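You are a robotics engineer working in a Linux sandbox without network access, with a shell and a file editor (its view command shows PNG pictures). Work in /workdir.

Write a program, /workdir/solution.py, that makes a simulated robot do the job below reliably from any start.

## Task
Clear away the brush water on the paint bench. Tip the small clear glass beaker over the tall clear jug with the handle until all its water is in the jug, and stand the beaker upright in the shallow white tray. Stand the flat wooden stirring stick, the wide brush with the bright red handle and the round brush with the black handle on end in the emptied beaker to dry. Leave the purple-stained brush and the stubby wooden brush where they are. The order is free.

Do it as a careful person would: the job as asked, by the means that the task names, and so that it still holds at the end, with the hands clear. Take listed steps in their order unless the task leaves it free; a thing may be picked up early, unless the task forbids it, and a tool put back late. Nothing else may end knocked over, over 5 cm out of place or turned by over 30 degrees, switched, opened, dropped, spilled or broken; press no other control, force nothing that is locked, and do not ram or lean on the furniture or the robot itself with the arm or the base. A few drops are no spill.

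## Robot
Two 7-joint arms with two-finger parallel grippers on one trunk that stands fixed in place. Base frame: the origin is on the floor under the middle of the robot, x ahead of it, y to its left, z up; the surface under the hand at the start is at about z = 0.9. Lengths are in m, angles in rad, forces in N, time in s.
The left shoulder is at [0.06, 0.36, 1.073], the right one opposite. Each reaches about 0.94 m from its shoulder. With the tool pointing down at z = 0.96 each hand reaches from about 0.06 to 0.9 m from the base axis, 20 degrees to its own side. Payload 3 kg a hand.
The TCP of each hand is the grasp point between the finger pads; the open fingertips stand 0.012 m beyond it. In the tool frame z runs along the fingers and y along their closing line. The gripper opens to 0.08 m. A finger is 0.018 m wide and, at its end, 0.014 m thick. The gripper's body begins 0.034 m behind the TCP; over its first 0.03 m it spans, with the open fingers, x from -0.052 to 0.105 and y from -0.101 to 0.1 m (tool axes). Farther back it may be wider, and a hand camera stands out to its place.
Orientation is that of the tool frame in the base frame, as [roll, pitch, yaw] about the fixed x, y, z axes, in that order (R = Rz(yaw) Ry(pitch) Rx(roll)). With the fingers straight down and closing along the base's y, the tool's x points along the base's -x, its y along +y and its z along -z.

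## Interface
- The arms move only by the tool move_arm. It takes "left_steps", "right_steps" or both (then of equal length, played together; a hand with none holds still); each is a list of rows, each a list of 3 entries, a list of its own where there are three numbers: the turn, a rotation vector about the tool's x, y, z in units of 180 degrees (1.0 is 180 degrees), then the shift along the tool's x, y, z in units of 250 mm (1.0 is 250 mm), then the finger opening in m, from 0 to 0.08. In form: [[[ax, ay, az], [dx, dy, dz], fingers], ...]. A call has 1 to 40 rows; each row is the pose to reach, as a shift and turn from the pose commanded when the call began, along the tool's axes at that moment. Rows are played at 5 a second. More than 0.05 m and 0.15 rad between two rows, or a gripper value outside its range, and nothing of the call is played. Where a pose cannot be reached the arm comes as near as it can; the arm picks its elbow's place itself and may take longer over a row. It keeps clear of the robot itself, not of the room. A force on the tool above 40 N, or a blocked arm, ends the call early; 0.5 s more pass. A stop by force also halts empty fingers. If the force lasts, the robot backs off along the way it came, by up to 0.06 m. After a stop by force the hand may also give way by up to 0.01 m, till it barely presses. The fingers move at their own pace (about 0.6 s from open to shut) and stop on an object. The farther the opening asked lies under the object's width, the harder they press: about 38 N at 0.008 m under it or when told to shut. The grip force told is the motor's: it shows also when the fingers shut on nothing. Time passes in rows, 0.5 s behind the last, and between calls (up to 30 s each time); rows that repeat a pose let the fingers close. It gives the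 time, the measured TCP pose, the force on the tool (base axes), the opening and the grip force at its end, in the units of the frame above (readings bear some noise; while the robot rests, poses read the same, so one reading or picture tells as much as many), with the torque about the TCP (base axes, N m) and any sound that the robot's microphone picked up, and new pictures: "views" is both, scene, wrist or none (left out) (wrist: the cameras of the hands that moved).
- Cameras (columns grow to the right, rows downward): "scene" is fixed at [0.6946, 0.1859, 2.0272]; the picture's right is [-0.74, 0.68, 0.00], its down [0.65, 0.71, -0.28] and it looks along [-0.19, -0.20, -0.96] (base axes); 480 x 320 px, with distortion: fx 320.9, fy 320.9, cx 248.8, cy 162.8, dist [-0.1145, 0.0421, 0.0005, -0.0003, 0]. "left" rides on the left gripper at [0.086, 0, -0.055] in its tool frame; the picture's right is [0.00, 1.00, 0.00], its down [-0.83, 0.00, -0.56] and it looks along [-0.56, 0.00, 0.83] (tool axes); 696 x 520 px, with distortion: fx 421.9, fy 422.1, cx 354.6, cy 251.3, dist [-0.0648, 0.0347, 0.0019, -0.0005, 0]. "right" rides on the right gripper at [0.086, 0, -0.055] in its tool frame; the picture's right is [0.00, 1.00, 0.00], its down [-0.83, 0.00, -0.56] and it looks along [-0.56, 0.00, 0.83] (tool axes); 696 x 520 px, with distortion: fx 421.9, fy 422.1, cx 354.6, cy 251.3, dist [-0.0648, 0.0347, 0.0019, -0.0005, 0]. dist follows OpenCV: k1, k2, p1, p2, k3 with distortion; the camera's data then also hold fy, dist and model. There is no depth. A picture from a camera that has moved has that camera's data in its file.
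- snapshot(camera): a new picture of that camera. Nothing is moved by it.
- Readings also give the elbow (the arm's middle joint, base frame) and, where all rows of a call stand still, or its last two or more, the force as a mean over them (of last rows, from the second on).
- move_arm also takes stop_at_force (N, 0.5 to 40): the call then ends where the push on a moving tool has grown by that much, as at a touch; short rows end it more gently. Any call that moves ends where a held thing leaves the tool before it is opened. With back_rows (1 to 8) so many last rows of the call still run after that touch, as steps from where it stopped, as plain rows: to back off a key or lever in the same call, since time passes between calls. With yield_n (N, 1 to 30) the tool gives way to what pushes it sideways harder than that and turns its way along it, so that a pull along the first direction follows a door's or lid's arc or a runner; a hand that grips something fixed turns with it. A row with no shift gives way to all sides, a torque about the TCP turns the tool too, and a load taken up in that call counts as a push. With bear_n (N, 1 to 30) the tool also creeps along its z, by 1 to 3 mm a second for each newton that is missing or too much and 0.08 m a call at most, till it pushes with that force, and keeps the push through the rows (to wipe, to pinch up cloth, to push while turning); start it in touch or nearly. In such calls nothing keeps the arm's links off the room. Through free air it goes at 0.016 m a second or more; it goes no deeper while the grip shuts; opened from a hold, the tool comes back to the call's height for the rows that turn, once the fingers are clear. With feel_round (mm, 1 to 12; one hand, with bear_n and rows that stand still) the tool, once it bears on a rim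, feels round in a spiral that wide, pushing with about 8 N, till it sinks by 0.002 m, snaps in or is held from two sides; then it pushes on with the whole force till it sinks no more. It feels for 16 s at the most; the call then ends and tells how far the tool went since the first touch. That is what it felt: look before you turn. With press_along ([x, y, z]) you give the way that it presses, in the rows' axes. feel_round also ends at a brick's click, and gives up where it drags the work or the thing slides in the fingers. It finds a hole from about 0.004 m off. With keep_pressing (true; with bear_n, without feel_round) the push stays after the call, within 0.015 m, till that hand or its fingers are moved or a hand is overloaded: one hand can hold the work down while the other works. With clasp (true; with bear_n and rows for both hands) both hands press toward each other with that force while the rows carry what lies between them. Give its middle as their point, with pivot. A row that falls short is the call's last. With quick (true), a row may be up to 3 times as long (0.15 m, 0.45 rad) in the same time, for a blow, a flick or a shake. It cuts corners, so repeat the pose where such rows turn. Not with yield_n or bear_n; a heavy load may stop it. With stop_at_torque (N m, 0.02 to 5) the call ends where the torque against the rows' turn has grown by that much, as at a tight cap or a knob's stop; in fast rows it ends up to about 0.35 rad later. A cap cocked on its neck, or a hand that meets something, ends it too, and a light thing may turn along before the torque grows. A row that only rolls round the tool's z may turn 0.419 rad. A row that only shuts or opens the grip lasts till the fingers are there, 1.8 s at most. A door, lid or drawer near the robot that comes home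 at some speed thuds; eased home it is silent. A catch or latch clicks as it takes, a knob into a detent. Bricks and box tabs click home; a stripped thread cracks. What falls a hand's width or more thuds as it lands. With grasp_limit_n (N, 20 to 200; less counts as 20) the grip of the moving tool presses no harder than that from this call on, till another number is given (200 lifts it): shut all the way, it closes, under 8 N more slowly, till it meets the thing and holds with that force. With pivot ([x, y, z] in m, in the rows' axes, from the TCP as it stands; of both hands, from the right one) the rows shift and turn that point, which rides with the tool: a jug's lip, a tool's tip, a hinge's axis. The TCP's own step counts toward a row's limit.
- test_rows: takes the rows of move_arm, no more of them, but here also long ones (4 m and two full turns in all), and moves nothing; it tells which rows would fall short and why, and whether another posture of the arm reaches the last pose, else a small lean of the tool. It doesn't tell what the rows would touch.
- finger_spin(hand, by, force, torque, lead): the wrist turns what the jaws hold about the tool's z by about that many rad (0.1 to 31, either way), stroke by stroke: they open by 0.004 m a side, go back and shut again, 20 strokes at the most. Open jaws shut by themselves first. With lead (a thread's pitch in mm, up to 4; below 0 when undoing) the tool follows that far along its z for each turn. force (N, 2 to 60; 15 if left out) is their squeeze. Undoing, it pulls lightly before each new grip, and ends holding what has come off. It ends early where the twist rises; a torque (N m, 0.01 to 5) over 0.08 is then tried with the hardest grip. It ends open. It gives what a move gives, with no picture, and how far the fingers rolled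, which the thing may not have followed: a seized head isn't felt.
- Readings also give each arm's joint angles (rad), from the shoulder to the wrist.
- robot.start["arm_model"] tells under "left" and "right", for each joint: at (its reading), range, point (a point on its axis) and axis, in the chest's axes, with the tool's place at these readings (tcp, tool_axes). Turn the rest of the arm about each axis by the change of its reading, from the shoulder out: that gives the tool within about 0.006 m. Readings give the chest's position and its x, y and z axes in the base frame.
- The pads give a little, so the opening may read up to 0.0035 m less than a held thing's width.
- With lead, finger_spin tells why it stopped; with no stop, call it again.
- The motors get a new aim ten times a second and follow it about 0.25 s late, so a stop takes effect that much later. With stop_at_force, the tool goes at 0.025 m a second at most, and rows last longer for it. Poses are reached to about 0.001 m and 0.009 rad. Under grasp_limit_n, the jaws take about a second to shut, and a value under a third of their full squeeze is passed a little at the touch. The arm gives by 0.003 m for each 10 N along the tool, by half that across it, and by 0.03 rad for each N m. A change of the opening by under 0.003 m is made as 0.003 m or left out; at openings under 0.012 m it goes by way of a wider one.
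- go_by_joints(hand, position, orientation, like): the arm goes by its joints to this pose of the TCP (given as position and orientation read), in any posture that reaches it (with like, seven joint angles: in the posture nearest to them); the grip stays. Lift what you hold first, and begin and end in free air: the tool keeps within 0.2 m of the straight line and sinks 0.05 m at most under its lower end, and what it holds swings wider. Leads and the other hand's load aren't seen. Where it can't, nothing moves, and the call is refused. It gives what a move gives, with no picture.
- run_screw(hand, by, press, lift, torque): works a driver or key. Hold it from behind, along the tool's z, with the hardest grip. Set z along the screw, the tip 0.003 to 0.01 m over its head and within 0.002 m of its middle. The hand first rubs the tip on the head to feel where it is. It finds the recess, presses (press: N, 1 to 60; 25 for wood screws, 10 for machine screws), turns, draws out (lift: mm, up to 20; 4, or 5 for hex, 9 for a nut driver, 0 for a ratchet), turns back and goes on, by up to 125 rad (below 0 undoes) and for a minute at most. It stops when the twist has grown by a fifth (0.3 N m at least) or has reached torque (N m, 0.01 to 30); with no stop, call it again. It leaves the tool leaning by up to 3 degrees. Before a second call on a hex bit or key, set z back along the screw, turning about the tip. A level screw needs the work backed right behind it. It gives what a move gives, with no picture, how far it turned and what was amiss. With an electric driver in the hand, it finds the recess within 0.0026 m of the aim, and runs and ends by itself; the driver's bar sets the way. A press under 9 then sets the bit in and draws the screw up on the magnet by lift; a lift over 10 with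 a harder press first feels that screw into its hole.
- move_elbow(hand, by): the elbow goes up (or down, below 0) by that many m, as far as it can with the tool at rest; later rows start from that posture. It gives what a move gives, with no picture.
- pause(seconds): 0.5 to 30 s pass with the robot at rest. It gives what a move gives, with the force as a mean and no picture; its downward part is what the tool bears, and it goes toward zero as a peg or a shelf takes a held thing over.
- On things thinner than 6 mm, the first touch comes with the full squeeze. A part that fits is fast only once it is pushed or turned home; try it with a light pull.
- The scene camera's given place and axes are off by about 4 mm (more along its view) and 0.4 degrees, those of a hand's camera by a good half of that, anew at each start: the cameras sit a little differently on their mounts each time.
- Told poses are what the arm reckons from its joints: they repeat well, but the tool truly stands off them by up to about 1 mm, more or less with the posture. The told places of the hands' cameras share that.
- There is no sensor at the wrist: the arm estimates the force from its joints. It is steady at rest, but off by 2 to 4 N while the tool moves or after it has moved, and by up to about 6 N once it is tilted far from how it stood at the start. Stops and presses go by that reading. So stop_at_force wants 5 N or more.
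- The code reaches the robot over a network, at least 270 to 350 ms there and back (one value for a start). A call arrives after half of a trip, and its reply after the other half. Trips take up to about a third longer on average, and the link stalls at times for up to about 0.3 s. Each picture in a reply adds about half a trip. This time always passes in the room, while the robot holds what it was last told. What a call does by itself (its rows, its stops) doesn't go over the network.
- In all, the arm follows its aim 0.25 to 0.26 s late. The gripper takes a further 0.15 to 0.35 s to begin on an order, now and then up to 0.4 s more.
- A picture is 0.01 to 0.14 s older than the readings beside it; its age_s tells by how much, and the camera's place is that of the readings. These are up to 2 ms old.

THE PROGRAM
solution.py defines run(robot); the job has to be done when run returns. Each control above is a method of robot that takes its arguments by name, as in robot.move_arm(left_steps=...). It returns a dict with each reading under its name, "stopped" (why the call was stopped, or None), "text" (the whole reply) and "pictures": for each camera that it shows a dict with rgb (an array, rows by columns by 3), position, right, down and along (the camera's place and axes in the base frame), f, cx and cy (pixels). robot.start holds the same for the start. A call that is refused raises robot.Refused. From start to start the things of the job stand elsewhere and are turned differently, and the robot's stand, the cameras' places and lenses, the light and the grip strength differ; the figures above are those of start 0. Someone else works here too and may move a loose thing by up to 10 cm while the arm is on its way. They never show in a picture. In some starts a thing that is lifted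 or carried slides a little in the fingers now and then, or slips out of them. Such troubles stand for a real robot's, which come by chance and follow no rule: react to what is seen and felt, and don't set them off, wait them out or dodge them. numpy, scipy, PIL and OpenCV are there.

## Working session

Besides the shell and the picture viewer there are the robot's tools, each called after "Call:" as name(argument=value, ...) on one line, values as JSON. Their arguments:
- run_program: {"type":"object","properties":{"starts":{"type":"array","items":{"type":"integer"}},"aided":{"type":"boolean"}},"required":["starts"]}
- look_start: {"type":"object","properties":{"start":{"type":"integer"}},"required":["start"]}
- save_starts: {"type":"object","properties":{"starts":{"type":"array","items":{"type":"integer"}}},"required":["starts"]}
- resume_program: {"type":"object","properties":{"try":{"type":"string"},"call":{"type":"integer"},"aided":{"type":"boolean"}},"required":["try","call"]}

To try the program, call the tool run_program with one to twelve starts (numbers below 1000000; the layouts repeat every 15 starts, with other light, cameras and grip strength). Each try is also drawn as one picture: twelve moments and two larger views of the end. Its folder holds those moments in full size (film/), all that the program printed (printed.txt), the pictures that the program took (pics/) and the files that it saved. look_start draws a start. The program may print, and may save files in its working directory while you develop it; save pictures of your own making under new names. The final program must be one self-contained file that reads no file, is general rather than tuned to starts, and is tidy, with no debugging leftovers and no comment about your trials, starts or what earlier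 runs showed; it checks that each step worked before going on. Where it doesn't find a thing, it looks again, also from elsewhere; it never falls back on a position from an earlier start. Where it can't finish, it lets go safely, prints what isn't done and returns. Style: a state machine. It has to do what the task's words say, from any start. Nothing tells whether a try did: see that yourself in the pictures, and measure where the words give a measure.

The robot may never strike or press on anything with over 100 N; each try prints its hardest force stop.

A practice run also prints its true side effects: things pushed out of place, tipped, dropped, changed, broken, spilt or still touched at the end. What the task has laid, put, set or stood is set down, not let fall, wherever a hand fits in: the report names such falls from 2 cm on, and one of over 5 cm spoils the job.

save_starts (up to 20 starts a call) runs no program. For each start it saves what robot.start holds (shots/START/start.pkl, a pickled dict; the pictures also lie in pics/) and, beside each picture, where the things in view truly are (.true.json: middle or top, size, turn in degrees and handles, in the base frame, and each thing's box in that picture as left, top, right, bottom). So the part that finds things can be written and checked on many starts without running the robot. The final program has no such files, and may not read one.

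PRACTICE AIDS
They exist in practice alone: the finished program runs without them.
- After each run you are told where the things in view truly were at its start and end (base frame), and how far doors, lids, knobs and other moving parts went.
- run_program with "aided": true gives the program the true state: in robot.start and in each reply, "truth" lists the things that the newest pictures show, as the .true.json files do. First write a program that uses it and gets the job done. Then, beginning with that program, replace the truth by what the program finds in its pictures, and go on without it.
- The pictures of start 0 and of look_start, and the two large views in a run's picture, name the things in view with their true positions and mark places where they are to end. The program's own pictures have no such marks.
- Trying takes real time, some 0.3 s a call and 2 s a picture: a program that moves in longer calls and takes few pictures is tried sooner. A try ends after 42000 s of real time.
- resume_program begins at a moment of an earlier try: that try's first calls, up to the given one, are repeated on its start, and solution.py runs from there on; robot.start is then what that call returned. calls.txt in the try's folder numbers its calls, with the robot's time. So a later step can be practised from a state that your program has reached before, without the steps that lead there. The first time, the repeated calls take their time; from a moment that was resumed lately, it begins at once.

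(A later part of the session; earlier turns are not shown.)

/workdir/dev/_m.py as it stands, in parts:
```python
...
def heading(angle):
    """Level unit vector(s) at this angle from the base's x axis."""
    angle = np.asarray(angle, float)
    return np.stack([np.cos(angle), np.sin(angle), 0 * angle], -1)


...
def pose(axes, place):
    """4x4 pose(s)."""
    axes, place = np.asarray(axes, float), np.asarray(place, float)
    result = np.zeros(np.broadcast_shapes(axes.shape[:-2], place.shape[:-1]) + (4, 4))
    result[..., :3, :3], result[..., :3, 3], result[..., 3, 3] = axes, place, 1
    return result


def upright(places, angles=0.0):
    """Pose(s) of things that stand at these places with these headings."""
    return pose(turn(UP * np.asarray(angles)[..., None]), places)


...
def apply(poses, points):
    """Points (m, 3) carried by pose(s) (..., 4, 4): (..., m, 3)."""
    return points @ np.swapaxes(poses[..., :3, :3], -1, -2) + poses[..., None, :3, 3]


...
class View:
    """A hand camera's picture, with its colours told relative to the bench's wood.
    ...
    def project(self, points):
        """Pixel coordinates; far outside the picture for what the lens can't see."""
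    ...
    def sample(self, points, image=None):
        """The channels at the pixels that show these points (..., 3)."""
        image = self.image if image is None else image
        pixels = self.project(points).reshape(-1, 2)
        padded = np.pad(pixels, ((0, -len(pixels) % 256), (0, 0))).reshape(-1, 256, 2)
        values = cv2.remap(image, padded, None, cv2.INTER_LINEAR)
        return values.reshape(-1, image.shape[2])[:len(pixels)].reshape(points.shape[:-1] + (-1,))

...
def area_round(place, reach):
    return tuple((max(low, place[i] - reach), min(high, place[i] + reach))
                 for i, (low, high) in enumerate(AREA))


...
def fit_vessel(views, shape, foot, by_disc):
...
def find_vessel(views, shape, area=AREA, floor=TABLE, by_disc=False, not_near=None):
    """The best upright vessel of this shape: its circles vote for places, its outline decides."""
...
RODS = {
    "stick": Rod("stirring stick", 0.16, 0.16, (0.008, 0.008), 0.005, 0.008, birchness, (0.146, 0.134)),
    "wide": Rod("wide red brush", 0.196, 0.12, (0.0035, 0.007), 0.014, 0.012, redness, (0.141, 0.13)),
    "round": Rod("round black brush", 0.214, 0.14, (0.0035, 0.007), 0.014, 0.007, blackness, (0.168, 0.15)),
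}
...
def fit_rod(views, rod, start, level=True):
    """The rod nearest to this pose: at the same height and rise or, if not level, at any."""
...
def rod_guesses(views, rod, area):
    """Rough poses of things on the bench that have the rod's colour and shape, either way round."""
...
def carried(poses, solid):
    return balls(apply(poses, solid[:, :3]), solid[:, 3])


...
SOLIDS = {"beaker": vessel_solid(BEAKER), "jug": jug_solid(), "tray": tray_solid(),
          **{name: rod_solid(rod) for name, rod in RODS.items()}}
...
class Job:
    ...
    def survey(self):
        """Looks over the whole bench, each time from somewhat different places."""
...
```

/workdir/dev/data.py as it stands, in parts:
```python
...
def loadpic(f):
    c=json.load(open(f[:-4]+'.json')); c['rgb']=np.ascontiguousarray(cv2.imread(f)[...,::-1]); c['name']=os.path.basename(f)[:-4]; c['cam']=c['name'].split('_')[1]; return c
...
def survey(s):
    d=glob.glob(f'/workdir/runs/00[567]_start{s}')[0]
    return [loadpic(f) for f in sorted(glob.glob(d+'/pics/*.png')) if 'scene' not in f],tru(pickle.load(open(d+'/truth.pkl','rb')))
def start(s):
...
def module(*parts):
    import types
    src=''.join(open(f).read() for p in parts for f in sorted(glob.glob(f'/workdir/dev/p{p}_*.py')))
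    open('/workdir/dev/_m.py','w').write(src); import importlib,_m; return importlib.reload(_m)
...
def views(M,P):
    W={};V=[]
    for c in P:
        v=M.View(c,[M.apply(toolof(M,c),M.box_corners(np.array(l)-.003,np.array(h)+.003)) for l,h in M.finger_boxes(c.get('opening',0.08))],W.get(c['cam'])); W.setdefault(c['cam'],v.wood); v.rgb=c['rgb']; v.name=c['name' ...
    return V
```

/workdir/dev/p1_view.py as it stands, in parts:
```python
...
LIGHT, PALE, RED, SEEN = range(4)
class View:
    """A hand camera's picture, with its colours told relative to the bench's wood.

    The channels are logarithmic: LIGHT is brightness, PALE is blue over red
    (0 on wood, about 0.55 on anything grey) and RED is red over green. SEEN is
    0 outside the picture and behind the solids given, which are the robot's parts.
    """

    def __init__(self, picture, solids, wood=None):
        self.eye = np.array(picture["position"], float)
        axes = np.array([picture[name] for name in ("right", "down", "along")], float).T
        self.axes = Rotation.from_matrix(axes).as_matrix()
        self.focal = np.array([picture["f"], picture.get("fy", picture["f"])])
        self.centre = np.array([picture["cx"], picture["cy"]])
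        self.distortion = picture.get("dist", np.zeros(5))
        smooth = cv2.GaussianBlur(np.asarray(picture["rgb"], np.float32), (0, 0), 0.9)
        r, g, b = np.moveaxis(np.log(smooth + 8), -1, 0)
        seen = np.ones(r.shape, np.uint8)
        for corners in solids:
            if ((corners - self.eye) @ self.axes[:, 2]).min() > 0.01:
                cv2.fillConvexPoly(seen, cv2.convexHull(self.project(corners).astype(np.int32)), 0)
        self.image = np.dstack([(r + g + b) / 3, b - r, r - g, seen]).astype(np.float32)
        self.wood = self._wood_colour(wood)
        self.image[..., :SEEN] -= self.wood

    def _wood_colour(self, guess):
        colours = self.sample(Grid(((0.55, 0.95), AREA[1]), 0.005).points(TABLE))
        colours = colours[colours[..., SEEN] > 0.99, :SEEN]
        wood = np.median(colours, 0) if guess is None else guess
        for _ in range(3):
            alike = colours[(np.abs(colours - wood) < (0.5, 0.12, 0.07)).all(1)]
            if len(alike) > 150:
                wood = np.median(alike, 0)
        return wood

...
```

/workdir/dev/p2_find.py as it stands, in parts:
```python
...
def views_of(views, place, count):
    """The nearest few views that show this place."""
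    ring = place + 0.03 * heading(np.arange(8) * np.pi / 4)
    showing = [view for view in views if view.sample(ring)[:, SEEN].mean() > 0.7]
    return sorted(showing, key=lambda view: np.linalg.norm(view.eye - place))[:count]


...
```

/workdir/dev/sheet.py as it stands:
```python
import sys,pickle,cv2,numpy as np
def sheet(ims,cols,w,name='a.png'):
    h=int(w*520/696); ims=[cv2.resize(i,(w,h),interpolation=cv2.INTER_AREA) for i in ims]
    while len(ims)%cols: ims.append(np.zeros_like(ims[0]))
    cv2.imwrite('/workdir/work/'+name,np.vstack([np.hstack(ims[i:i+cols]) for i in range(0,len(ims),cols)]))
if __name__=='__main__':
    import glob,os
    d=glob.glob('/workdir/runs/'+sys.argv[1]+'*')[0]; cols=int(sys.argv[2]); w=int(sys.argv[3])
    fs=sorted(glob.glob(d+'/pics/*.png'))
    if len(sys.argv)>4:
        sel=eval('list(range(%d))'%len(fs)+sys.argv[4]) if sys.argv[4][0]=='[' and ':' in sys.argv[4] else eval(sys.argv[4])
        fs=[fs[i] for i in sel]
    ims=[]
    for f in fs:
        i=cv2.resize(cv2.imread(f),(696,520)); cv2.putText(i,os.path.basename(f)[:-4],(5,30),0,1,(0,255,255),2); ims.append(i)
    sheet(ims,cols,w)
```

```bash
cd /workdir/runs/008_start0; ls . pics | grep -v json | tr '\n' ' '; cat log.txt; cat printed.txt; cut -c1-110 calls.txt | tail -70
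```

```text
.: calls.txt film film.png log.txt pics printed.txt solution.py views.pkl  pics: 000_left.png 000_right.png 000_scene.png 002_left.png 005_left.png 007_right.png 009_right.png 012_right.png 014_right.png 017_left.png 019_left.png 022_left.png 024_right.png 028_right.png 031_right.png 041_right.png 042_left.png 044_left.png 050_right.png 051_left.png 058_right.png 059_left.png 066_left.png 073_left.png 076_left.png 080_left.png 082_left.png 084_right.png 087_right.png 089_right.png 092_right.png 094_left.png 096_left.png 098_left.png 101_right.png    0.0 SURVEY None
  27.6   seek jug [0, 1, 2] 0.50 at 0.739,-0.109,0.970 err [-3.1  3.6  0. ] T yaw 90.0 tilt 0
  27.6   seek tray [0, 1, 2] 1.17 at 0.567,0.252,0.904 err [-3.5  1.   1. ] T yaw -177.0 tilt None
  27.6   seek beaker [0, 1, 2] 0.88 at 0.701,-0.271,0.945 tilt 0 err [-3.6 -0.6  0. ] T yaw 8.0 tilt 0
  27.6   seek stick [0, 1, 2] 0.66 at 0.560,-0.003,0.902 az 139 rise 0 err [-3.   1.5  0.5] T yaw 139.0 tilt 0
  27.6   seek wide [0, 1, 2] 0.84 at 0.578,-0.117,0.907 az 166 rise 0 err [-2.1  0.9  0. ] T yaw 166.0 tilt 0
  27.6   seek round [0, 1, 2] 0.87 at 0.505,-0.332,0.907 az 76 rise 0 err [-2.8 -0.5  0. ] T yaw 77.0 tilt 0
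  27.6 TAKE_BEAKER beaker
  43.0   move right cost 4.7 az 15 grip [  2.  -37.1  73.8] dq 0.04
  43.0   refit beaker [10] 0.74 at 0.701,-0.271,0.945 tilt 0 err [-4.  -1.4  0. ] T yaw 8.0 tilt 0
  45.7   refit beaker [11] 0.59 at 0.701,-0.271,0.945 tilt 0 err [-3.6 -1.4  0. ] T yaw 8.0 tilt 0
  45.7   seek beaker [11] 0.59 at 0.701,-0.271,0.945 tilt 0 err [-3.7 -1.1  0. ] T yaw 8.0 tilt 0
  49.2   feel right False [ 0.3  0.1 -0.2] [-0.5, 1.3, 0.8]
  51.3   shut right 0.0048 38.5
  53.9 POUR beaker
  60.5   move right cost 2.7 az -60 grip [  2.  -37.1  73.8] dq 0.02
  67.6   held beaker [12, 13] 0.20 at 0.715,-0.068,1.114 tilt 0 err [ 1.5 -2.4 12.2] T yaw -67.0 tilt 1 change [13.7  0.3] | nominal  [-1.1  4.   0.3] 
  67.6   refit jug [13] 0.53 at 0.746,-0.104,0.970 err [4.  8.5 0. ] T yaw 90.0 tilt 0
  71.7   refit jug [14] 0.57 at 0.746,-0.104,0.970 err [4.4 8.5 0. ] T yaw 90.0 tilt 0
  86.2   held beaker [15, 16] 0.22 at 0.726,-0.069,1.121 tilt 112 err [0.2 3.6 2.8] T yaw 136.0 tilt 116 change [6.9 3.4] | nominal  [ 2.3 -0.8  3.6] 
  94.7 PLACE_BEAKER beaker
 105.0   move right cost 0.8 az -15 grip [  2.  -37.1  73.8] dq 0.01
 108.8   held beaker [17, 18] 0.43 at 0.567,0.251,0.993 tilt 0 err [-2.1  1.4 -0.4] T yaw -21.0 tilt 1 change [2.1 0.3] | nominal  [-3.7  1.7  0.6] 
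 108.8   refit tray [18] 0.86 at 0.570,0.256,0.904 err [-0.5  5.   1. ] T yaw -177.0 tilt None
 108.8   seek tray [18] 0.86 at 0.570,0.256,0.904 err [-0.5  5.   1. ] T yaw -177.0 tilt None
 112.8   feel right False [ 0.6  0.4 -0.1] [-0.6, -0.1, -0.5]
 115.9    STOP move_arm stopped in row 11 (right hand): the force on the tool changed by as much as was asked; the commanded pose now lies on the row's line, as far along as 
 115.9   feel right True [0.2 0.2 7.2] [-0.5, 0.3, -0.9]
 120.8    TRUTH moved beaker [569. 250. 993.] -> [572. 255. 949.] -22.0 0
 120.8   refit beaker [19] 0.68 at 0.572,0.261,0.949 tilt 0 err [0.1 5.5 0. ] T yaw -22.0 tilt 0
 120.8 TAKE_ROD stick
 137.0   move left cost 1.0 az 139 grip [146.    0.   10.5] dq 0.03
 137.0   refit stick [20] 0.45 at 0.562,-0.003,0.902 az 139 rise 0 err [-1.   2.3  0.5] T yaw 139.0 tilt 0
 137.0   standing stick [20] 0.00 at 0.652,0.261,0.904 az 0 rise 0 err [ 89.1 265.5   2. ] T yaw 139.0 tilt 0
 137.0   seek stick [20] 0.45 at 0.562,-0.003,0.902 az 139 rise 0 err [-0.9  2.2  0.5] T yaw 139.0 tilt 0
 140.0   refit stick [21] 0.00 at 0.562,-0.003,0.902 az 139 rise 0 err [-1.   2.3  0.5] T yaw 139.0 tilt 0
 140.0   standing stick [21] 0.00 at 0.652,0.261,0.904 az 0 rise 0 err [ 89.1 265.5   2. ] T yaw 139.0 tilt 0
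 140.0   seek stick [21] None
 140.0 !!! TROUBLE the stick is not where it was
 140.0 RECOVER stick
 142.8 SURVEY stick
 172.3   seek jug [22, 23, 24] 0.58 at 0.738,-0.109,0.970 err [-4.3  4.   0. ] T yaw 91.0 tilt 0
 172.3   seek tray [22, 23, 24] 1.18 at 0.566,0.252,0.904 err [-4.   0.5  1. ] T yaw -177.0 tilt None
 172.3   seek beaker [22, 23, 24] 0.46 at 1.036,-0.649,0.945 tilt 0 err [ 464.2 -904.    -4. ] T yaw -22.0 tilt 0
 172.3   standing stick [22, 23, 24] 0.00 at 1.027,-0.661,0.976 az -160 rise 62 err [ 463.7 -656.2   74.5] T yaw 139.0 tilt 0
 172.3   seek stick [22, 23, 24] 0.69 at 0.560,-0.003,0.902 az 139 rise 0 err [-3.2  1.5  0.5] T yaw 139.0 tilt 0
 172.3   standing wide [22, 23, 24] 0.21 at 1.021,-0.609,0.997 az 127 rise 68 err [ 440.7 -490.8   89.9] T yaw 166.0 tilt 0
 172.3   seek wide [22, 23, 24] 0.88 at 0.578,-0.117,0.907 az 166 rise 0 err [-2.4  1.   0. ] T yaw 166.0 tilt 0
 172.3   standing round [22, 23, 24] 0.21 at 0.999,-0.658,0.999 az 156 rise 60 err [ 491.5 -326.7   91.6] T yaw 77.0 tilt 0
 172.3   seek round [22, 23, 24] 0.86 at 0.506,-0.331,0.907 az 76 rise 0 err [-2.3  0.5  0. ] T yaw 77.0 tilt 0
 172.3 TAKE_BEAKER beaker
 172.3 !!! TROUBLE there is no clear way to take the beaker
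 172.3 RECOVER beaker
 172.3 TAKE_BEAKER beaker
 172.3 !!! TROUBLE there is no clear way to take the beaker
 172.3 RECOVER beaker
 172.3 TAKE_BEAKER beaker
 172.3 !!! TROUBLE there is no clear way to take the beaker
 172.3 RECOVER beaker
 172.3 TAKE_BEAKER beaker
 172.3 !!! TROUBLE there is no clear way to take the beaker
 172.3 RECOVER beaker
 172.3 TAKE_BEAKER beaker
 172.3 !!! TROUBLE there is no clear way to take the beaker
 172.3 RECOVER beaker
 172.3 FINISH beaker
 184.9 END ['the beaker does not stand in the tray', 'the stirring stick does not stand in the beaker', 'the wide red brush does not stand in the beaker', 'the round black brush does not stand in the beaker'] real 2209s
TAKE_ROD: the stick is not where it was
TAKE_BEAKER: there is no clear way to take the beaker
TAKE_BEAKER: there is no clear way to take the beaker
TAKE_BEAKER: there is no clear way to take the beaker
TAKE_BEAKER: there is no clear way to take the beaker
TAKE_BEAKER: there is no clear way to take the beaker
Not done: the beaker does not stand in the tray; the stirring stick does not stand in the beaker; the wide red brush does not stand in the beaker; the round black brush does not stand in the beaker
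13 18.6 s go_by_joints
14 19.0 s snapshot
15 21.5 s go_by_joints
16 21.8 s snapshot
17 24.6 s go_by_joints
18 25.0 s snapshot
19 27.6 s go_by_joints
20 28.0 s snapshot
21 40.4 s move_arm
22 43.0 s go_by_joints
23 43.4 s snapshot
24 45.7 s move_arm
25 46.1 s snapshot
26 49.2 s move_arm
27 51.3 s move_arm
28 53.9 s move_arm
29 60.5 s move_arm
30 64.9 s go_by_joints
31 67.6 s go_by_joints
32 67.9 s snapshot
33 68.5 s snapshot
34 71.7 s move_arm
35 72.1 s snapshot
36 77.6 s move_arm
37 82.8 s move_arm
38 86.2 s pause
39 86.6 s snapshot
40 87.2 s snapshot
41 94.7 s move_arm
42 98.4 s go_by_joints
43 105.0 s move_arm
44 108.8 s go_by_joints
45 109.1 s snapshot
46 109.7 s snapshot
47 112.8 s move_arm
48 115.9 s move_arm
49 118.0 s move_arm
50 120.8 s move_arm
51 121.2 s snapshot
52 126.9 s move_arm
53 130.2 s go_by_joints
54 133.0 s go_by_joints
55 135.0 s go_by_joints
56 137.0 s go_by_joints
57 137.4 s snapshot
58 140.0 s move_arm
59 140.3 s snapshot
60 142.8 s move_arm
61 145.0 s go_by_joints
62 145.3 s snapshot
63 148.2 s go_by_joints
64 148.6 s snapshot
65 152.3 s go_by_joints
66 152.7 s snapshot
67 154.7 s go_by_joints
68 155.1 s snapshot
69 157.7 s go_by_joints
70 158.0 s snapshot
71 160.9 s go_by_joints
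72 161.3 s snapshot
73 163.1 s go_by_joints
74 163.5 s snapshot
75 165.9 s go_by_joints
76 166.3 s snapshot
77 169.3 s go_by_joints
78 169.7 s snapshot
79 172.3 s go_by_joints
80 172.7 s snapshot
81 182.0 s go_by_joints
82 184.9 s go_by_joints
```

```bash
cd /workdir/dev; cat > rv.py <<'EOF'
# offline access to a run's views
from data import *; import sys
from sheet import sheet
M=module(0,1,2,3,4,5,6); np.set_printoptions(precision=3,suppress=True,linewidth=200)
def run(tag):
    d=glob.glob(f'/workdir/runs/{tag}*')[0]; meta=pickle.load(open(d+'/views.pkl','rb'))
    fs=[f for f in sorted(glob.glob(d+'/pics/*.png')) if 'scene' not in f]; fs=fs[len(fs)-len(meta):]
    V=[];W={}
    for i,(f,m) in enumerate(zip(fs,meta)):
        c=loadpic(f); v=M.View(c,m['solids'],m['wood']); v.rgb=c['rgb']; v.name=c['name']; v.m=m; v.n=i; v.cam=c['cam']; V.append(v)
    return V
def draw(v,*things,crop=None,size=120):
    im=v.rgb[...,::-1].copy(); S=3
    im=cv2.resize(im,None,fx=S,fy=S,interpolation=cv2.INTER_CUBIC)
    for k,(n,P) in enumerate(things):
        if n in M.RODS: pts=M.apply(P,np.array([[x,0,0] for x in np.linspace(0,M.RODS[n].length,12)]))
        else: pts=M.carried(P,M.SOLIDS[n][::2])[:,:3]
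        for p in v.project(pts): cv2.circle(im,tuple(((p+.5)*S-.5).astype(int)),2,[(0,255,0),(255,0,255),(255,255,0),(0,128,255)][k%4],-1)
    if crop is not None:
        c=((v.project(np.array([crop]))[0]+.5)*S).astype(int); w,h=size*S,int(size*S*520/696)
        im=np.pad(im,((h,h),(w,w),(0,0))); c=np.clip(c,0,[696*S,520*S]); im=im[c[1]:c[1]+2*h,c[0]:c[0]+2*w].copy()
    cv2.putText(im,f'{v.n} {v.name}',(5,int(im.shape[0]*.06)),0,im.shape[0]/600,(0,255,255),2); return im
EOF
cat > t8.py <<'EOF'
from rv import *
V=run('008'); P=V[20].m['places']
S=V[22:32]
print(M.fit_vessel(S,M.BEAKER,np.array([.570,.255,.904]),True).score, M.fit_vessel(S,M.BEAKER,np.array([.570,.255,.904]),False).score)
f=M.find_vessel(S,M.BEAKER,M.area_round(P['tray'][:3,3],.1),.904,True); print(f.score,f.pose[:3,3])
for v in S: 
    f=M.fit_vessel([v],M.BEAKER,np.array([.570,.255,.904]),True); print(v.n,f.score,f.pose[:3,3])
B=M.upright(np.array([.568,.255,.904]))
sheet([draw(V[20],('stick',P['stick'])),draw(V[21],('stick',P['stick']))]+[draw(V[i],crop=B[:3,3]+[0,0,.04],size=110) for i in (22,23,30,19)],2,700)
EOF
python3 t8.py
```

```text
0.4326129267350295 -0.007629142174256382
0.43258145991169106 [0.569 0.255 0.904]
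22 0.372499596600952 [0.568 0.257 0.904]
23 0.5312554445268309 [0.57  0.254 0.904]
24 0.0 [0.57  0.255 0.904]
25 0.0 [0.57  0.255 0.904]
26 0.0 [0.57  0.255 0.904]
27 0.0 [0.57  0.255 0.904]
28 0.51689323478037 [0.569 0.252 0.904]
29 0.5321656052919563 [0.568 0.251 0.904]
30 0.4198275091401781 [0.567 0.255 0.904]
31 0.0 [0.57  0.255 0.904]
```

View /workdir/work/a.png

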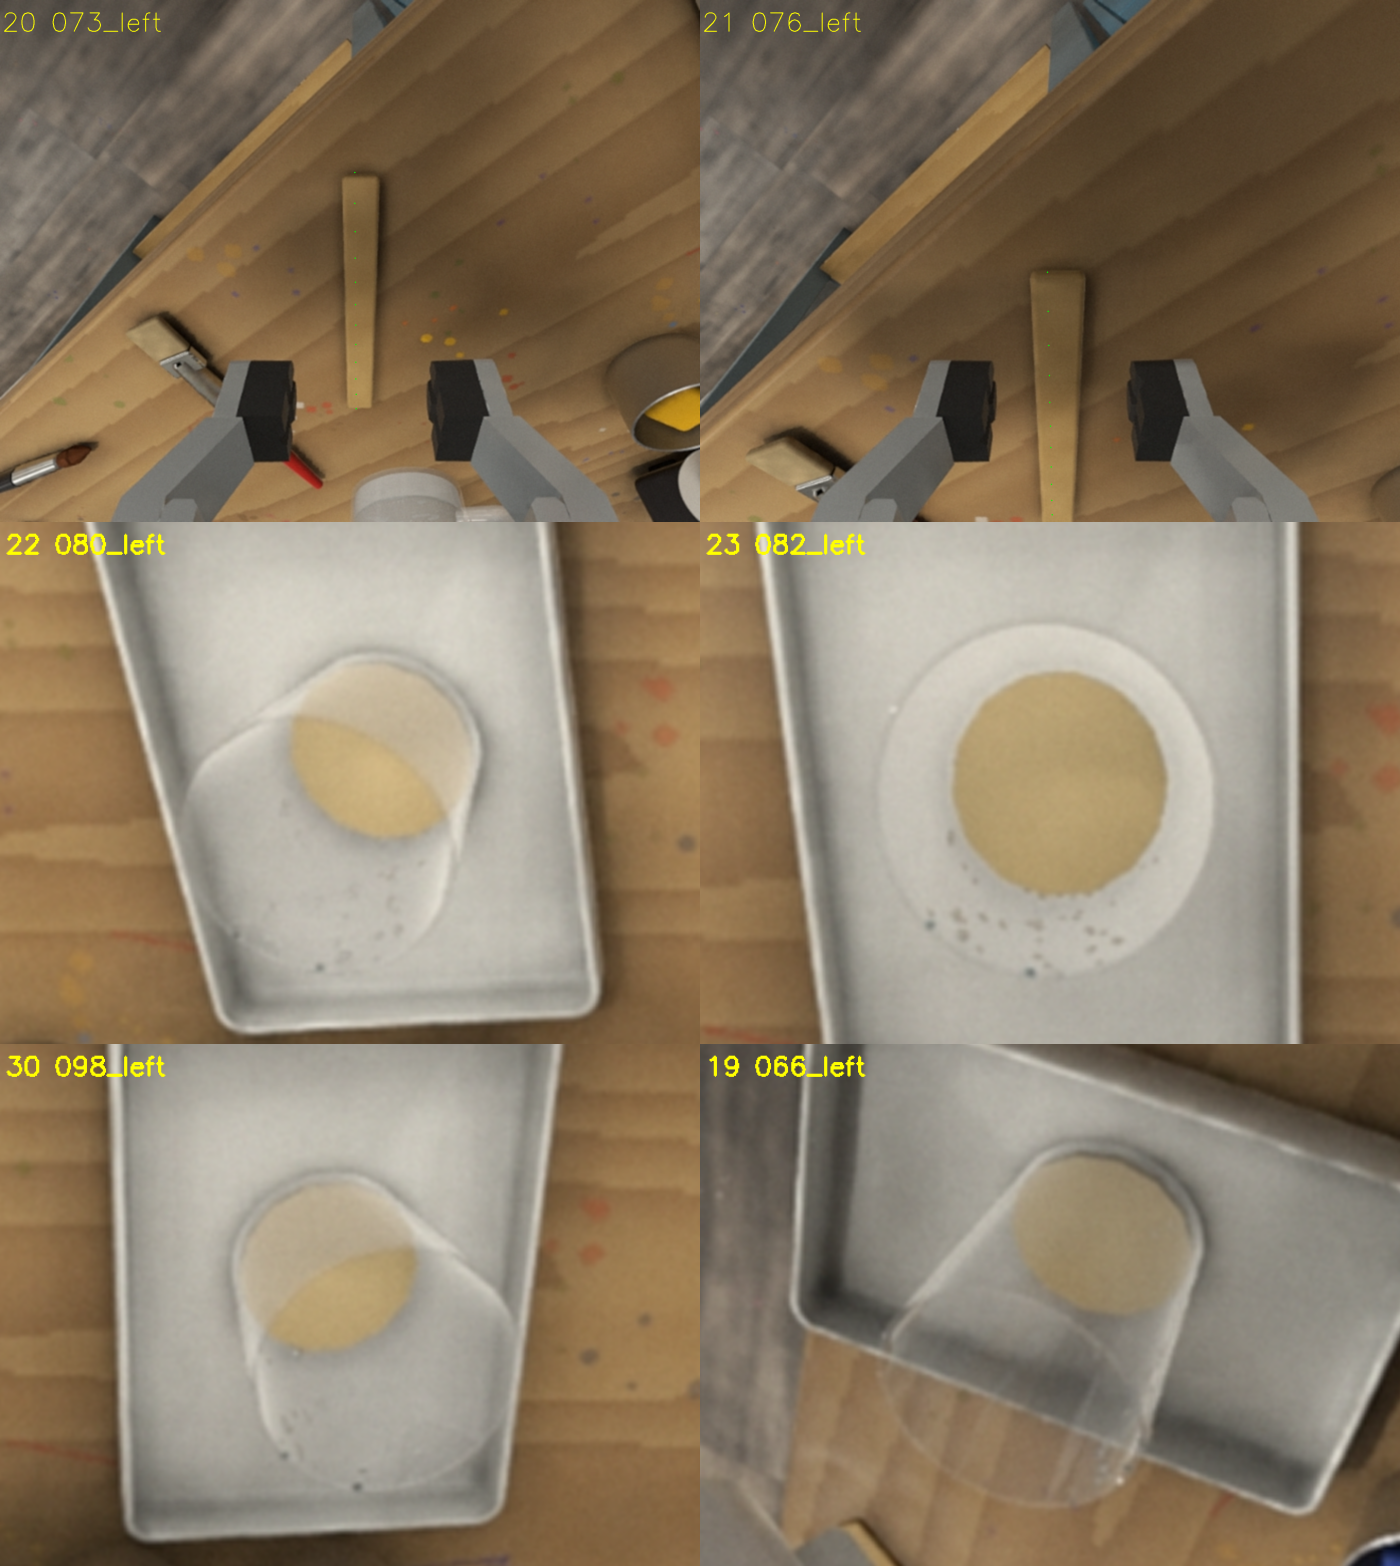

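```bash
cd /workdir/dev; cat t4.py; cat t6.py; cat > t9.py <<'EOF'
from rv import *
V=run('008'); P=V[20].m['places']
for i in (20,21,24,28,29):
    v=V[i]; T=P['stick']
    for x in (.02,.08,.14):
        print(i,x,[v.sample(M.apply(T,np.array([[x,y,0]])))[0] for y in (-.025,-.013,-.002,.009,.022)])
EOF
python3 t9.py
```

```text
from data import *; import time,sys
M=module(0,1,2); np.set_printoptions(precision=1,suppress=True,linewidth=200)
for s in (range(15,30) if sys.argv[1]=='s' else range(15)):
    P,T=(survey if sys.argv[1]=='s' else start)(s); t0=time.time(); V=views(M,P); o=f'{s} '
    j=M.find_vessel(V,M.JUG); b=M.find_vessel(V,M.BEAKER,not_near=j.pose[:3,3]); t1=time.time()
    for n,f in(('jug',j),('beaker',b)): o+=f'{n[0]} {(f.pose[:2,3]-T[n])*1000} {f.score:.2f} '
    o+=f'h {np.degrees(M.wrap(M.jug_handle(V,j.pose[:3,3])-T["handle"])):.0f} '
    f=M.find_tray(V); o+=f't {(f.pose[:2,3]-T["tray"][0])*1000} {np.degrees(M.wrap(2*(M.azimuth(f.pose[:3,0])-T["tray"][1]))/2):.0f} {f.score:.2f} '; t2=time.time()
    for k,r in M.RODS.items():
        f=M.find_rod(V,r); c=M.apply(f.pose,np.array([[r.length/2,0,0]]))[0]; u=M.heading(T[k][1])[:2]; e=c[:2]-T[k][0]; da=M.azimuth(f.pose[:3,0])-T[k][1]
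        o+=f'{k[0]} {np.array([e@u,e[1]*u[0]-e[0]*u[1]])*1000} {np.degrees(M.wrap(2*da)/2 if k=="stick" else M.wrap(da)):.0f} {f.score:.2f} '
    print(o,f'{t1-t0:.0f} {t2-t1:.0f} {time.time()-t2:.0f}',flush=True)
from data import *; import time,sys
M=module(0,1,2); np.set_printoptions(precision=2,suppress=True,linewidth=200); r=M.RODS['stick']
def info(V,f):
    pts=M.apply(f.pose,np.array([[s,0,0] for s in np.linspace(.01,.15,15)])); side=f.pose[:3,1]
    vs=M.views_of(V,pts[7],5); o=[]
    for d in(0,.014,-.014):
        c=np.concatenate([v.sample(pts+side*d) for v in vs]); c=c[c[:,3]>.99]
        o.append(np.median(r.likeness(c)))
        if d==0: col=np.median(c,0)[:3]
    return f'{f.score:.2f} {np.array(o)} {col}'
for s in range(15,30):
    P,T=survey(s); V=views(M,P)
    F=[M.fit_rod(V,r,g) for g in M.rod_guesses(V,r,M.AREA)]
    c=lambda f:M.apply(f.pose,np.array([[.08,0,0]]))[0,:2]
    tr=[f for f in F if np.linalg.norm(c(f)-T['stick'][0])<.02]; fa=[f for f in F if np.linalg.norm(c(f)-T['stick'][0])>=.02]
    b=max(fa,key=lambda f:f.score)
    print(s,'T',info(V,tr[0]) if tr else None,'| F',c(b),info(V,b))
20 0.02 [array([ 0.151, -0.003, -0.006,  1.   ], dtype=float32), array([-0.041, -0.012, -0.001,  1.   ], dtype=float32), array([ 0.383, -0.02 , -0.047,  1.   ], dtype=float32), array([ 0.075, -0.043,  0.025,  1.   ], dtype=float32), array([ 0.2  , -0.014,  0.01 ,  1.   ], dtype=float32)]
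20 0.08 [array([-0.08 , -0.037,  0.024,  1.   ], dtype=float32), array([-0.325, -0.001,  0.009,  1.   ], dtype=float32), array([ 0.156, -0.059, -0.009,  1.   ], dtype=float32), array([-0.028,  0.033, -0.014,  1.   ], dtype=float32), array([ 0.042, -0.007,  0.011,  1.   ], dtype=float32)]
20 0.14 [array([-0.185,  0.031, -0.02 ,  1.   ], dtype=float32), array([-0.709,  0.015,  0.007,  1.   ], dtype=float32), array([-0.012, -0.033, -0.018,  1.   ], dtype=float32), array([-0.314,  0.036,  0.003,  1.   ], dtype=float32), array([-0.056,  0.05 , -0.023,  1.   ], dtype=float32)]
21 0.02 [array([0.137, 0.005, 0.005, 1.   ], dtype=float32), array([ 0.074,  0.034, -0.013,  1.   ], dtype=float32), array([ 0.452, -0.007, -0.044,  1.   ], dtype=float32), array([0.218, 0.008, 0.007, 1.   ], dtype=float32), array([ 0.287, -0.004,  0.002,  1.   ], dtype=float32)]
21 0.08 [array([-0.058, -0.104,  0.068,  0.   ], dtype=float32), array([-0.132,  0.006,  0.004,  1.   ], dtype=float32), array([ 0.36 , -0.032, -0.028,  1.   ], dtype=float32), array([0.21 , 0.014, 0.002, 1.   ], dtype=float32), array([ 0.237,  0.051, -0.018,  0.   ], dtype=float32)]
21 0.14 [array([-0.21 ,  0.004, -0.01 ,  1.   ], dtype=float32), array([-0.575,  0.038, -0.02 ,  1.   ], dtype=float32), array([-0.035, -0.035, -0.022,  1.   ], dtype=float32), array([-0.271,  0.035,  0.001,  1.   ], dtype=float32), array([-0.1  ,  0.061, -0.031,  1.   ], dtype=float32)]
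24 0.02 [array([ 0.062,  0.004, -0.014,  1.   ], dtype=float32), array([-0.02 , -0.011,  0.001,  1.   ], dtype=float32), array([ 0.244, -0.013, -0.046,  1.   ], dtype=float32), array([-0.04 , -0.067, -0.002,  1.   ], dtype=float32), array([ 0.011, -0.023,  0.013,  1.   ], dtype=float32)]
24 0.08 [array([ 0.071,  0.   , -0.004,  1.   ], dtype=float32), array([ 0.004,  0.007, -0.002,  1.   ], dtype=float32), array([ 0.28 , -0.017, -0.041,  1.   ], dtype=float32), array([ 0.027, -0.036, -0.013,  1.   ], dtype=float32), array([ 0.121,  0.04 , -0.018,  1.   ], dtype=float32)]
24 0.14 [array([ 0.15 ,  0.036, -0.025,  1.   ], dtype=float32), array([ 0.08 ,  0.037, -0.016,  1.   ], dtype=float32), array([ 0.28 , -0.007, -0.041,  1.   ], dtype=float32), array([ 0.074, -0.023, -0.017,  1.   ], dtype=float32), array([ 0.164,  0.062, -0.032,  1.   ], dtype=float32)]
28 0.02 [array([ 0.113,  0.025, -0.024,  1.   ], dtype=float32), array([-0.128,  0.008, -0.002,  1.   ], dtype=float32), array([ 0.306, -0.   , -0.053,  1.   ], dtype=float32), array([-0.007, -0.019,  0.009,  1.   ], dtype=float32), array([ 0.116,  0.011, -0.014,  1.   ], dtype=float32)]
28 0.08 [array([ 0.126,  0.035, -0.011,  1.   ], dtype=float32), array([-0.076,  0.065, -0.009,  1.   ], dtype=float32), array([ 0.336, -0.008, -0.038,  1.   ], dtype=float32), array([ 0.118,  0.08 , -0.03 ,  1.   ], dtype=float32), array([ 0.198,  0.077, -0.033,  1.   ], dtype=float32)]
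28 0.14 [array([ 0.212,  0.096, -0.056,  1.   ], dtype=float32), array([0., 0., 0., 0.], dtype=float32), array([0., 0., 0., 0.], dtype=float32), array([0., 0., 0., 0.], dtype=float32), array([0., 0., 0., 0.], dtype=float32)]
29 0.02 [array([ 0.113,  0.   , -0.016,  1.   ], dtype=float32), array([-0.024, -0.036,  0.006,  1.   ], dtype=float32), array([ 0.281, -0.011, -0.049,  1.   ], dtype=float32), array([-0.084, -0.091,  0.015,  1.   ], dtype=float32), array([ 0.026, -0.033,  0.015,  1.   ], dtype=float32)]
29 0.08 [array([ 0.006, -0.007,  0.009,  1.   ], dtype=float32), array([-0.129,  0.009, -0.004,  1.   ], dtype=float32), array([ 0.199, -0.038, -0.033,  1.   ], dtype=float32), array([-0.096, -0.033, -0.015,  1.   ], dtype=float32), array([0.005, 0.009, 0.002, 1.   ], dtype=float32)]
29 0.14 [array([-0.04 ,  0.017, -0.008,  1.   ], dtype=float32), array([-0.206,  0.017, -0.011,  1.   ], dtype=float32), array([ 0.093, -0.03 , -0.028,  1.   ], dtype=float32), array([-0.204, -0.041,  0.009,  1.   ], dtype=float32), array([ 0.078,  0.052, -0.025,  1.   ], dtype=float32)]
```

```bash
cd /workdir/dev; OMP_NUM_THREADS=1 python3 t6.py > /tmp/t6_old.txt & 
sleep 3; cd /workdir/dev; python3 - <<'EOF'
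import re
s=open('p1_view.py').read()
s=s.replace('''    The channels are logarithmic: LIGHT is brightness, PALE is blue over red
    (0 on wood, about 0.55 on anything grey) and RED is red over green. SEEN is
    0 outside the picture and behind the solids given, which are the robot's parts.
''','''    The channels are logarithmic: LIGHT is brightness, with soft shadows evened out,
    PALE is blue over red (0 on wood, about 0.55 on anything grey) and RED is red over
    green. SEEN is 0 outside the picture and behind the solids given, the robot's parts.
''')
s=s.replace('''        self.image[..., :SEEN] -= self.wood

''','''        self.image[..., :SEEN] -= self.wood
        self.image[..., LIGHT] -= self._shade()

    def _shade(self):
        """The brightness of the wood round each pixel."""
        light, pale, red, seen = np.moveaxis(self.image[::4, ::4], -1, 0)
        wood = seen * (abs(pale) < 0.17) * (abs(red) < 0.1) * (abs(light) < 0.9)
        total, weight = (cv2.GaussianBlur(values, (0, 0), 12) for values in (wood * light, wood))
        return cv2.resize(total / (weight + 0.02), self.image.shape[1::-1])

''')
open('p1_view.py','w').write(s)
s=open('p2_find.py').read()
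s=s.replace("if view.sample(ring)[:, SEEN].mean() > 0.7]","if view.sample(ring)[:, SEEN].mean() > 0.45]")
s=s.replace('''    ring = place + 0.03 * heading(np.arange(8) * np.pi / 4)
''','''    ring = place + np.linspace(0.01, 0.04, 24)[:, None] * heading(np.arange(24) * 2.4)
''')
open('p2_find.py','w').write(s)
EOF
OMP_NUM_THREADS=1 python3 t6.py > /tmp/t6_new.txt; wait; paste -d'\n' /tmp/t6_old.txt /tmp/t6_new.txt | cut -c1-140
```

```text
15 T 0.62 [0.9  0.18 0.01] [ 0.3  -0.02 -0.04] | F [ 0.48 -0.67] 0.31 [0.43 0.   0.2 ] [ 0.14  0.05 -0.02]
15 T 0.54 [0.63 0.   0.  ] [ 0.2  -0.02 -0.04] | F [0.78 0.29] 0.25 [0.37 0.   0.02] [ 0.17  0.   -0.01]
16 T 0.68 [0.91 0.21 0.06] [ 0.3  -0.01 -0.04] | F [ 0.52 -0.67] 0.26 [0.46 0.   0.22] [ 0.15  0.03 -0.02]
16 T 0.61 [0.65 0.   0.  ] [ 0.2  -0.01 -0.04] | F [ 0.52 -0.67] 0.19 [0.32 0.   0.04] [ 0.09  0.04 -0.02]
17 T 0.65 [0.87 0.2  0.  ] [ 0.29 -0.02 -0.04] | F [ 0.48 -0.57] 0.27 [0.42 0.   0.25] [ 0.13  0.04 -0.02]
17 T 0.56 [0.62 0.   0.  ] [ 0.19 -0.02 -0.04] | F [0.77 0.39] 0.22 [0.33 0.   0.  ] [ 0.15 -0.   -0.01]
18 T 0.76 [0.99 0.13 0.28] [ 0.34 -0.   -0.04] | F [ 0.47 -0.66] 0.32 [0.47 0.   0.25] [ 0.15  0.04 -0.02]
18 T 0.64 [0.66 0.   0.  ] [ 0.21 -0.   -0.04] | F [0.77 0.28] 0.21 [0.37 0.   0.  ] [ 0.16  0.01 -0.01]
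19 T 0.46 [0.84 0.01 0.  ] [ 0.28 -0.01 -0.03] | F [ 0.52 -0.66] 0.30 [0.5  0.   0.29] [ 0.17  0.04 -0.02]
19 T 0.45 [0.66 0.   0.  ] [ 0.21 -0.01 -0.03] | F [0.53 0.34] 0.23 [0.26 0.   0.  ] [ 0.07  0.03 -0.02]
20 T 0.63 [0.89 0.19 0.  ] [ 0.3  -0.01 -0.04] | F [ 0.48 -0.63] 0.26 [0.45 0.   0.28] [ 0.15  0.04 -0.02]
20 T 0.53 [0.63 0.   0.  ] [ 0.2  -0.01 -0.04] | F [0.77 0.25] 0.22 [0.34 0.   0.  ] [ 0.15  0.   -0.01]
21 T 0.49 [0.93 0.17 0.31] [ 0.31 -0.01 -0.04] | F [ 0.52 -0.67] 0.29 [0.48 0.   0.22] [ 0.16  0.04 -0.02]
21 T 0.45 [0.65 0.   0.  ] [ 0.2  -0.01 -0.04] | F [ 0.52 -0.67] 0.27 [0.35 0.   0.07] [ 0.11  0.03 -0.02]
22 T 0.49 [1.04 0.2  0.12] [ 0.35 -0.01 -0.04] | F [ 0.48 -0.26] 0.35 [0.68 0.02 0.57] [ 0.23  0.04 -0.03]
22 T 0.50 [0.63 0.   0.  ] [ 0.19 -0.01 -0.04] | F [ 0.62 -0.53] 0.22 [0.27 0.   0.  ] [ 0.11  0.02 -0.02]
23 T 0.43 [0.92 0.33 0.11] [ 0.31 -0.01 -0.04] | F [ 0.48 -0.29] 0.32 [0.51 0.   0.41] [ 0.16  0.05 -0.03]
23 T 0.44 [0.71 0.   0.05] [ 0.23 -0.   -0.04] | F [ 0.55 -0.55] 0.20 [0.31 0.   0.02] [ 0.08  0.03 -0.03]
24 T 0.63 [0.95 0.02 0.22] [ 0.31 -0.01 -0.04] | F [ 0.48 -0.21] 0.33 [0.7  0.   0.59] [ 0.23  0.04 -0.03]
24 T 0.54 [0.67 0.   0.  ] [ 0.21 -0.01 -0.04] | F [0.78 0.33] 0.23 [0.33 0.   0.  ] [ 0.15  0.   -0.01]
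25 T 0.44 [0.98 0.33 0.17] [ 0.33 -0.   -0.04] | F [0.48 0.44] 0.31 [0.54 0.   0.27] [ 0.18  0.03 -0.03]
25 T 0.45 [0.69 0.03 0.  ] [ 0.21 -0.   -0.04] | F [ 0.48 -0.23] 0.16 [0.36 0.   0.24] [ 0.11  0.05 -0.03]
26 T 0.61 [1.02 0.29 0.03] [ 0.35 -0.01 -0.04] | F [0.55 0.03] 0.38 [0.93 0.34 0.08] [ 0.31 -0.01 -0.04]
26 T 0.57 [0.67 0.   0.  ] [ 0.2  -0.01 -0.04] | F [ 0.48 -0.23] 0.24 [0.32 0.   0.16] [ 0.09  0.05 -0.03]
27 T 0.73 [0.97 0.   0.11] [ 0.33 -0.01 -0.04] | F [ 0.48 -0.26] 0.36 [0.62 0.   0.3 ] [ 0.21  0.04 -0.03]
27 T 0.69 [0.75 0.   0.  ] [ 0.23 -0.01 -0.04] | F [ 0.48 -0.26] 0.30 [0.37 0.   0.07] [ 0.11  0.05 -0.03]
28 T 0.65 [0.99 0.23 0.2 ] [ 0.33 -0.01 -0.04] | F [ 0.47 -0.36] 0.14 [0.52 0.   0.14] [ 0.17  0.05 -0.03]
28 T 0.53 [0.64 0.   0.  ] [ 0.19 -0.01 -0.04] | F [ 0.62 -0.51] 0.17 [0.27 0.   0.  ] [ 0.09  0.02 -0.02]
29 T 0.60 [0.96 0.26 0.14] [ 0.32 -0.01 -0.04] | F [ 0.48 -0.16] 0.31 [0.55 0.   0.41] [ 0.19  0.04 -0.02]
29 T 0.51 [0.63 0.   0.  ] [ 0.19 -0.01 -0.04] | F [0.63 0.11] 0.21 [0.28 0.03 0.  ] [ 0.07  0.02 -0.02]
```

```bash
cd /workdir/dev; cat > t6b.py <<'EOF'
from rv import *
import sys
def mk(g,lo,off):
    def f(c):
        o=np.maximum(abs(c[...,1]-0.0)-0.1,0)
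        return np.clip(g*(c[...,0]-1.5*c[...,2]-3*o-off),lo,1.3)
    return f
S=[(lambda P,T:(views(M,P),T))(*survey(s)) for s in range(15,30)]; V8=run('008')
for a in eval(sys.argv[1]):
    r=M.RODS['stick']._replace(likeness=mk(*a)); tt=[];ff=[]
    for V,T in S:
        F=[M.fit_rod(V,r,g) for g in M.rod_guesses(V,r,M.AREA)]
        c=lambda f:M.apply(f.pose,np.array([[.08,0,0]]))[0,:2]
        tt.append(max([f.score for f in F if np.linalg.norm(c(f)-T['stick'][0])<.02]+[0])); ff.append(max(f.score for f in F if np.linalg.norm(c(f)-T['stick'][0])>=.05))
    print(a,'T',np.sort(tt)[[0,1,2,7]],'F',np.sort(ff)[[-1,-2,-3,7]],'near',[round(M.fit_rod([V8[i]],r,V8[20].m['places']['stick']).score,2) for i in (20,21)],flush=True)
EOF
OMP_NUM_THREADS=1 python3 t6b.py '[(2.5,0,0),(3.5,0,0),(3.5,0,.05)]' & (sleep 5; OMP_NUM_THREADS=1 python3 t6b.py '[(2.5,-.2,0),(5,0,.05),(5,0,.1)]'); wait
```

```text
(2.5, 0, 0) T [0.446 0.45  0.452 0.527] F [0.301 0.27  0.258 0.22 ] near [np.float64(0.55), np.float64(0.42)]
(2.5, -0.2, 0) T [0.449 0.454 0.476 0.618] F [0.39  0.348 0.338 0.309] near [np.float64(0.71), np.float64(0.57)]
(3.5, 0, 0) T [0.528 0.537 0.546 0.641] F [0.397 0.354 0.34  0.292] near [np.float64(0.68), np.float64(0.52)]
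(5, 0, 0.05) T [0.585 0.586 0.588 0.657] F [0.368 0.341 0.327 0.283] near [np.float64(0.65), np.float64(0.51)]
(3.5, 0, 0.05) T [0.489 0.491 0.506 0.558] F [0.279 0.257 0.247 0.214] near [np.float64(0.53), np.float64(0.42)]
(5, 0, 0.1) T [0.482 0.492 0.507 0.569] F [0.245 0.237 0.236 0.187] near [np.float64(0.48), np.float64(0.32)]
```

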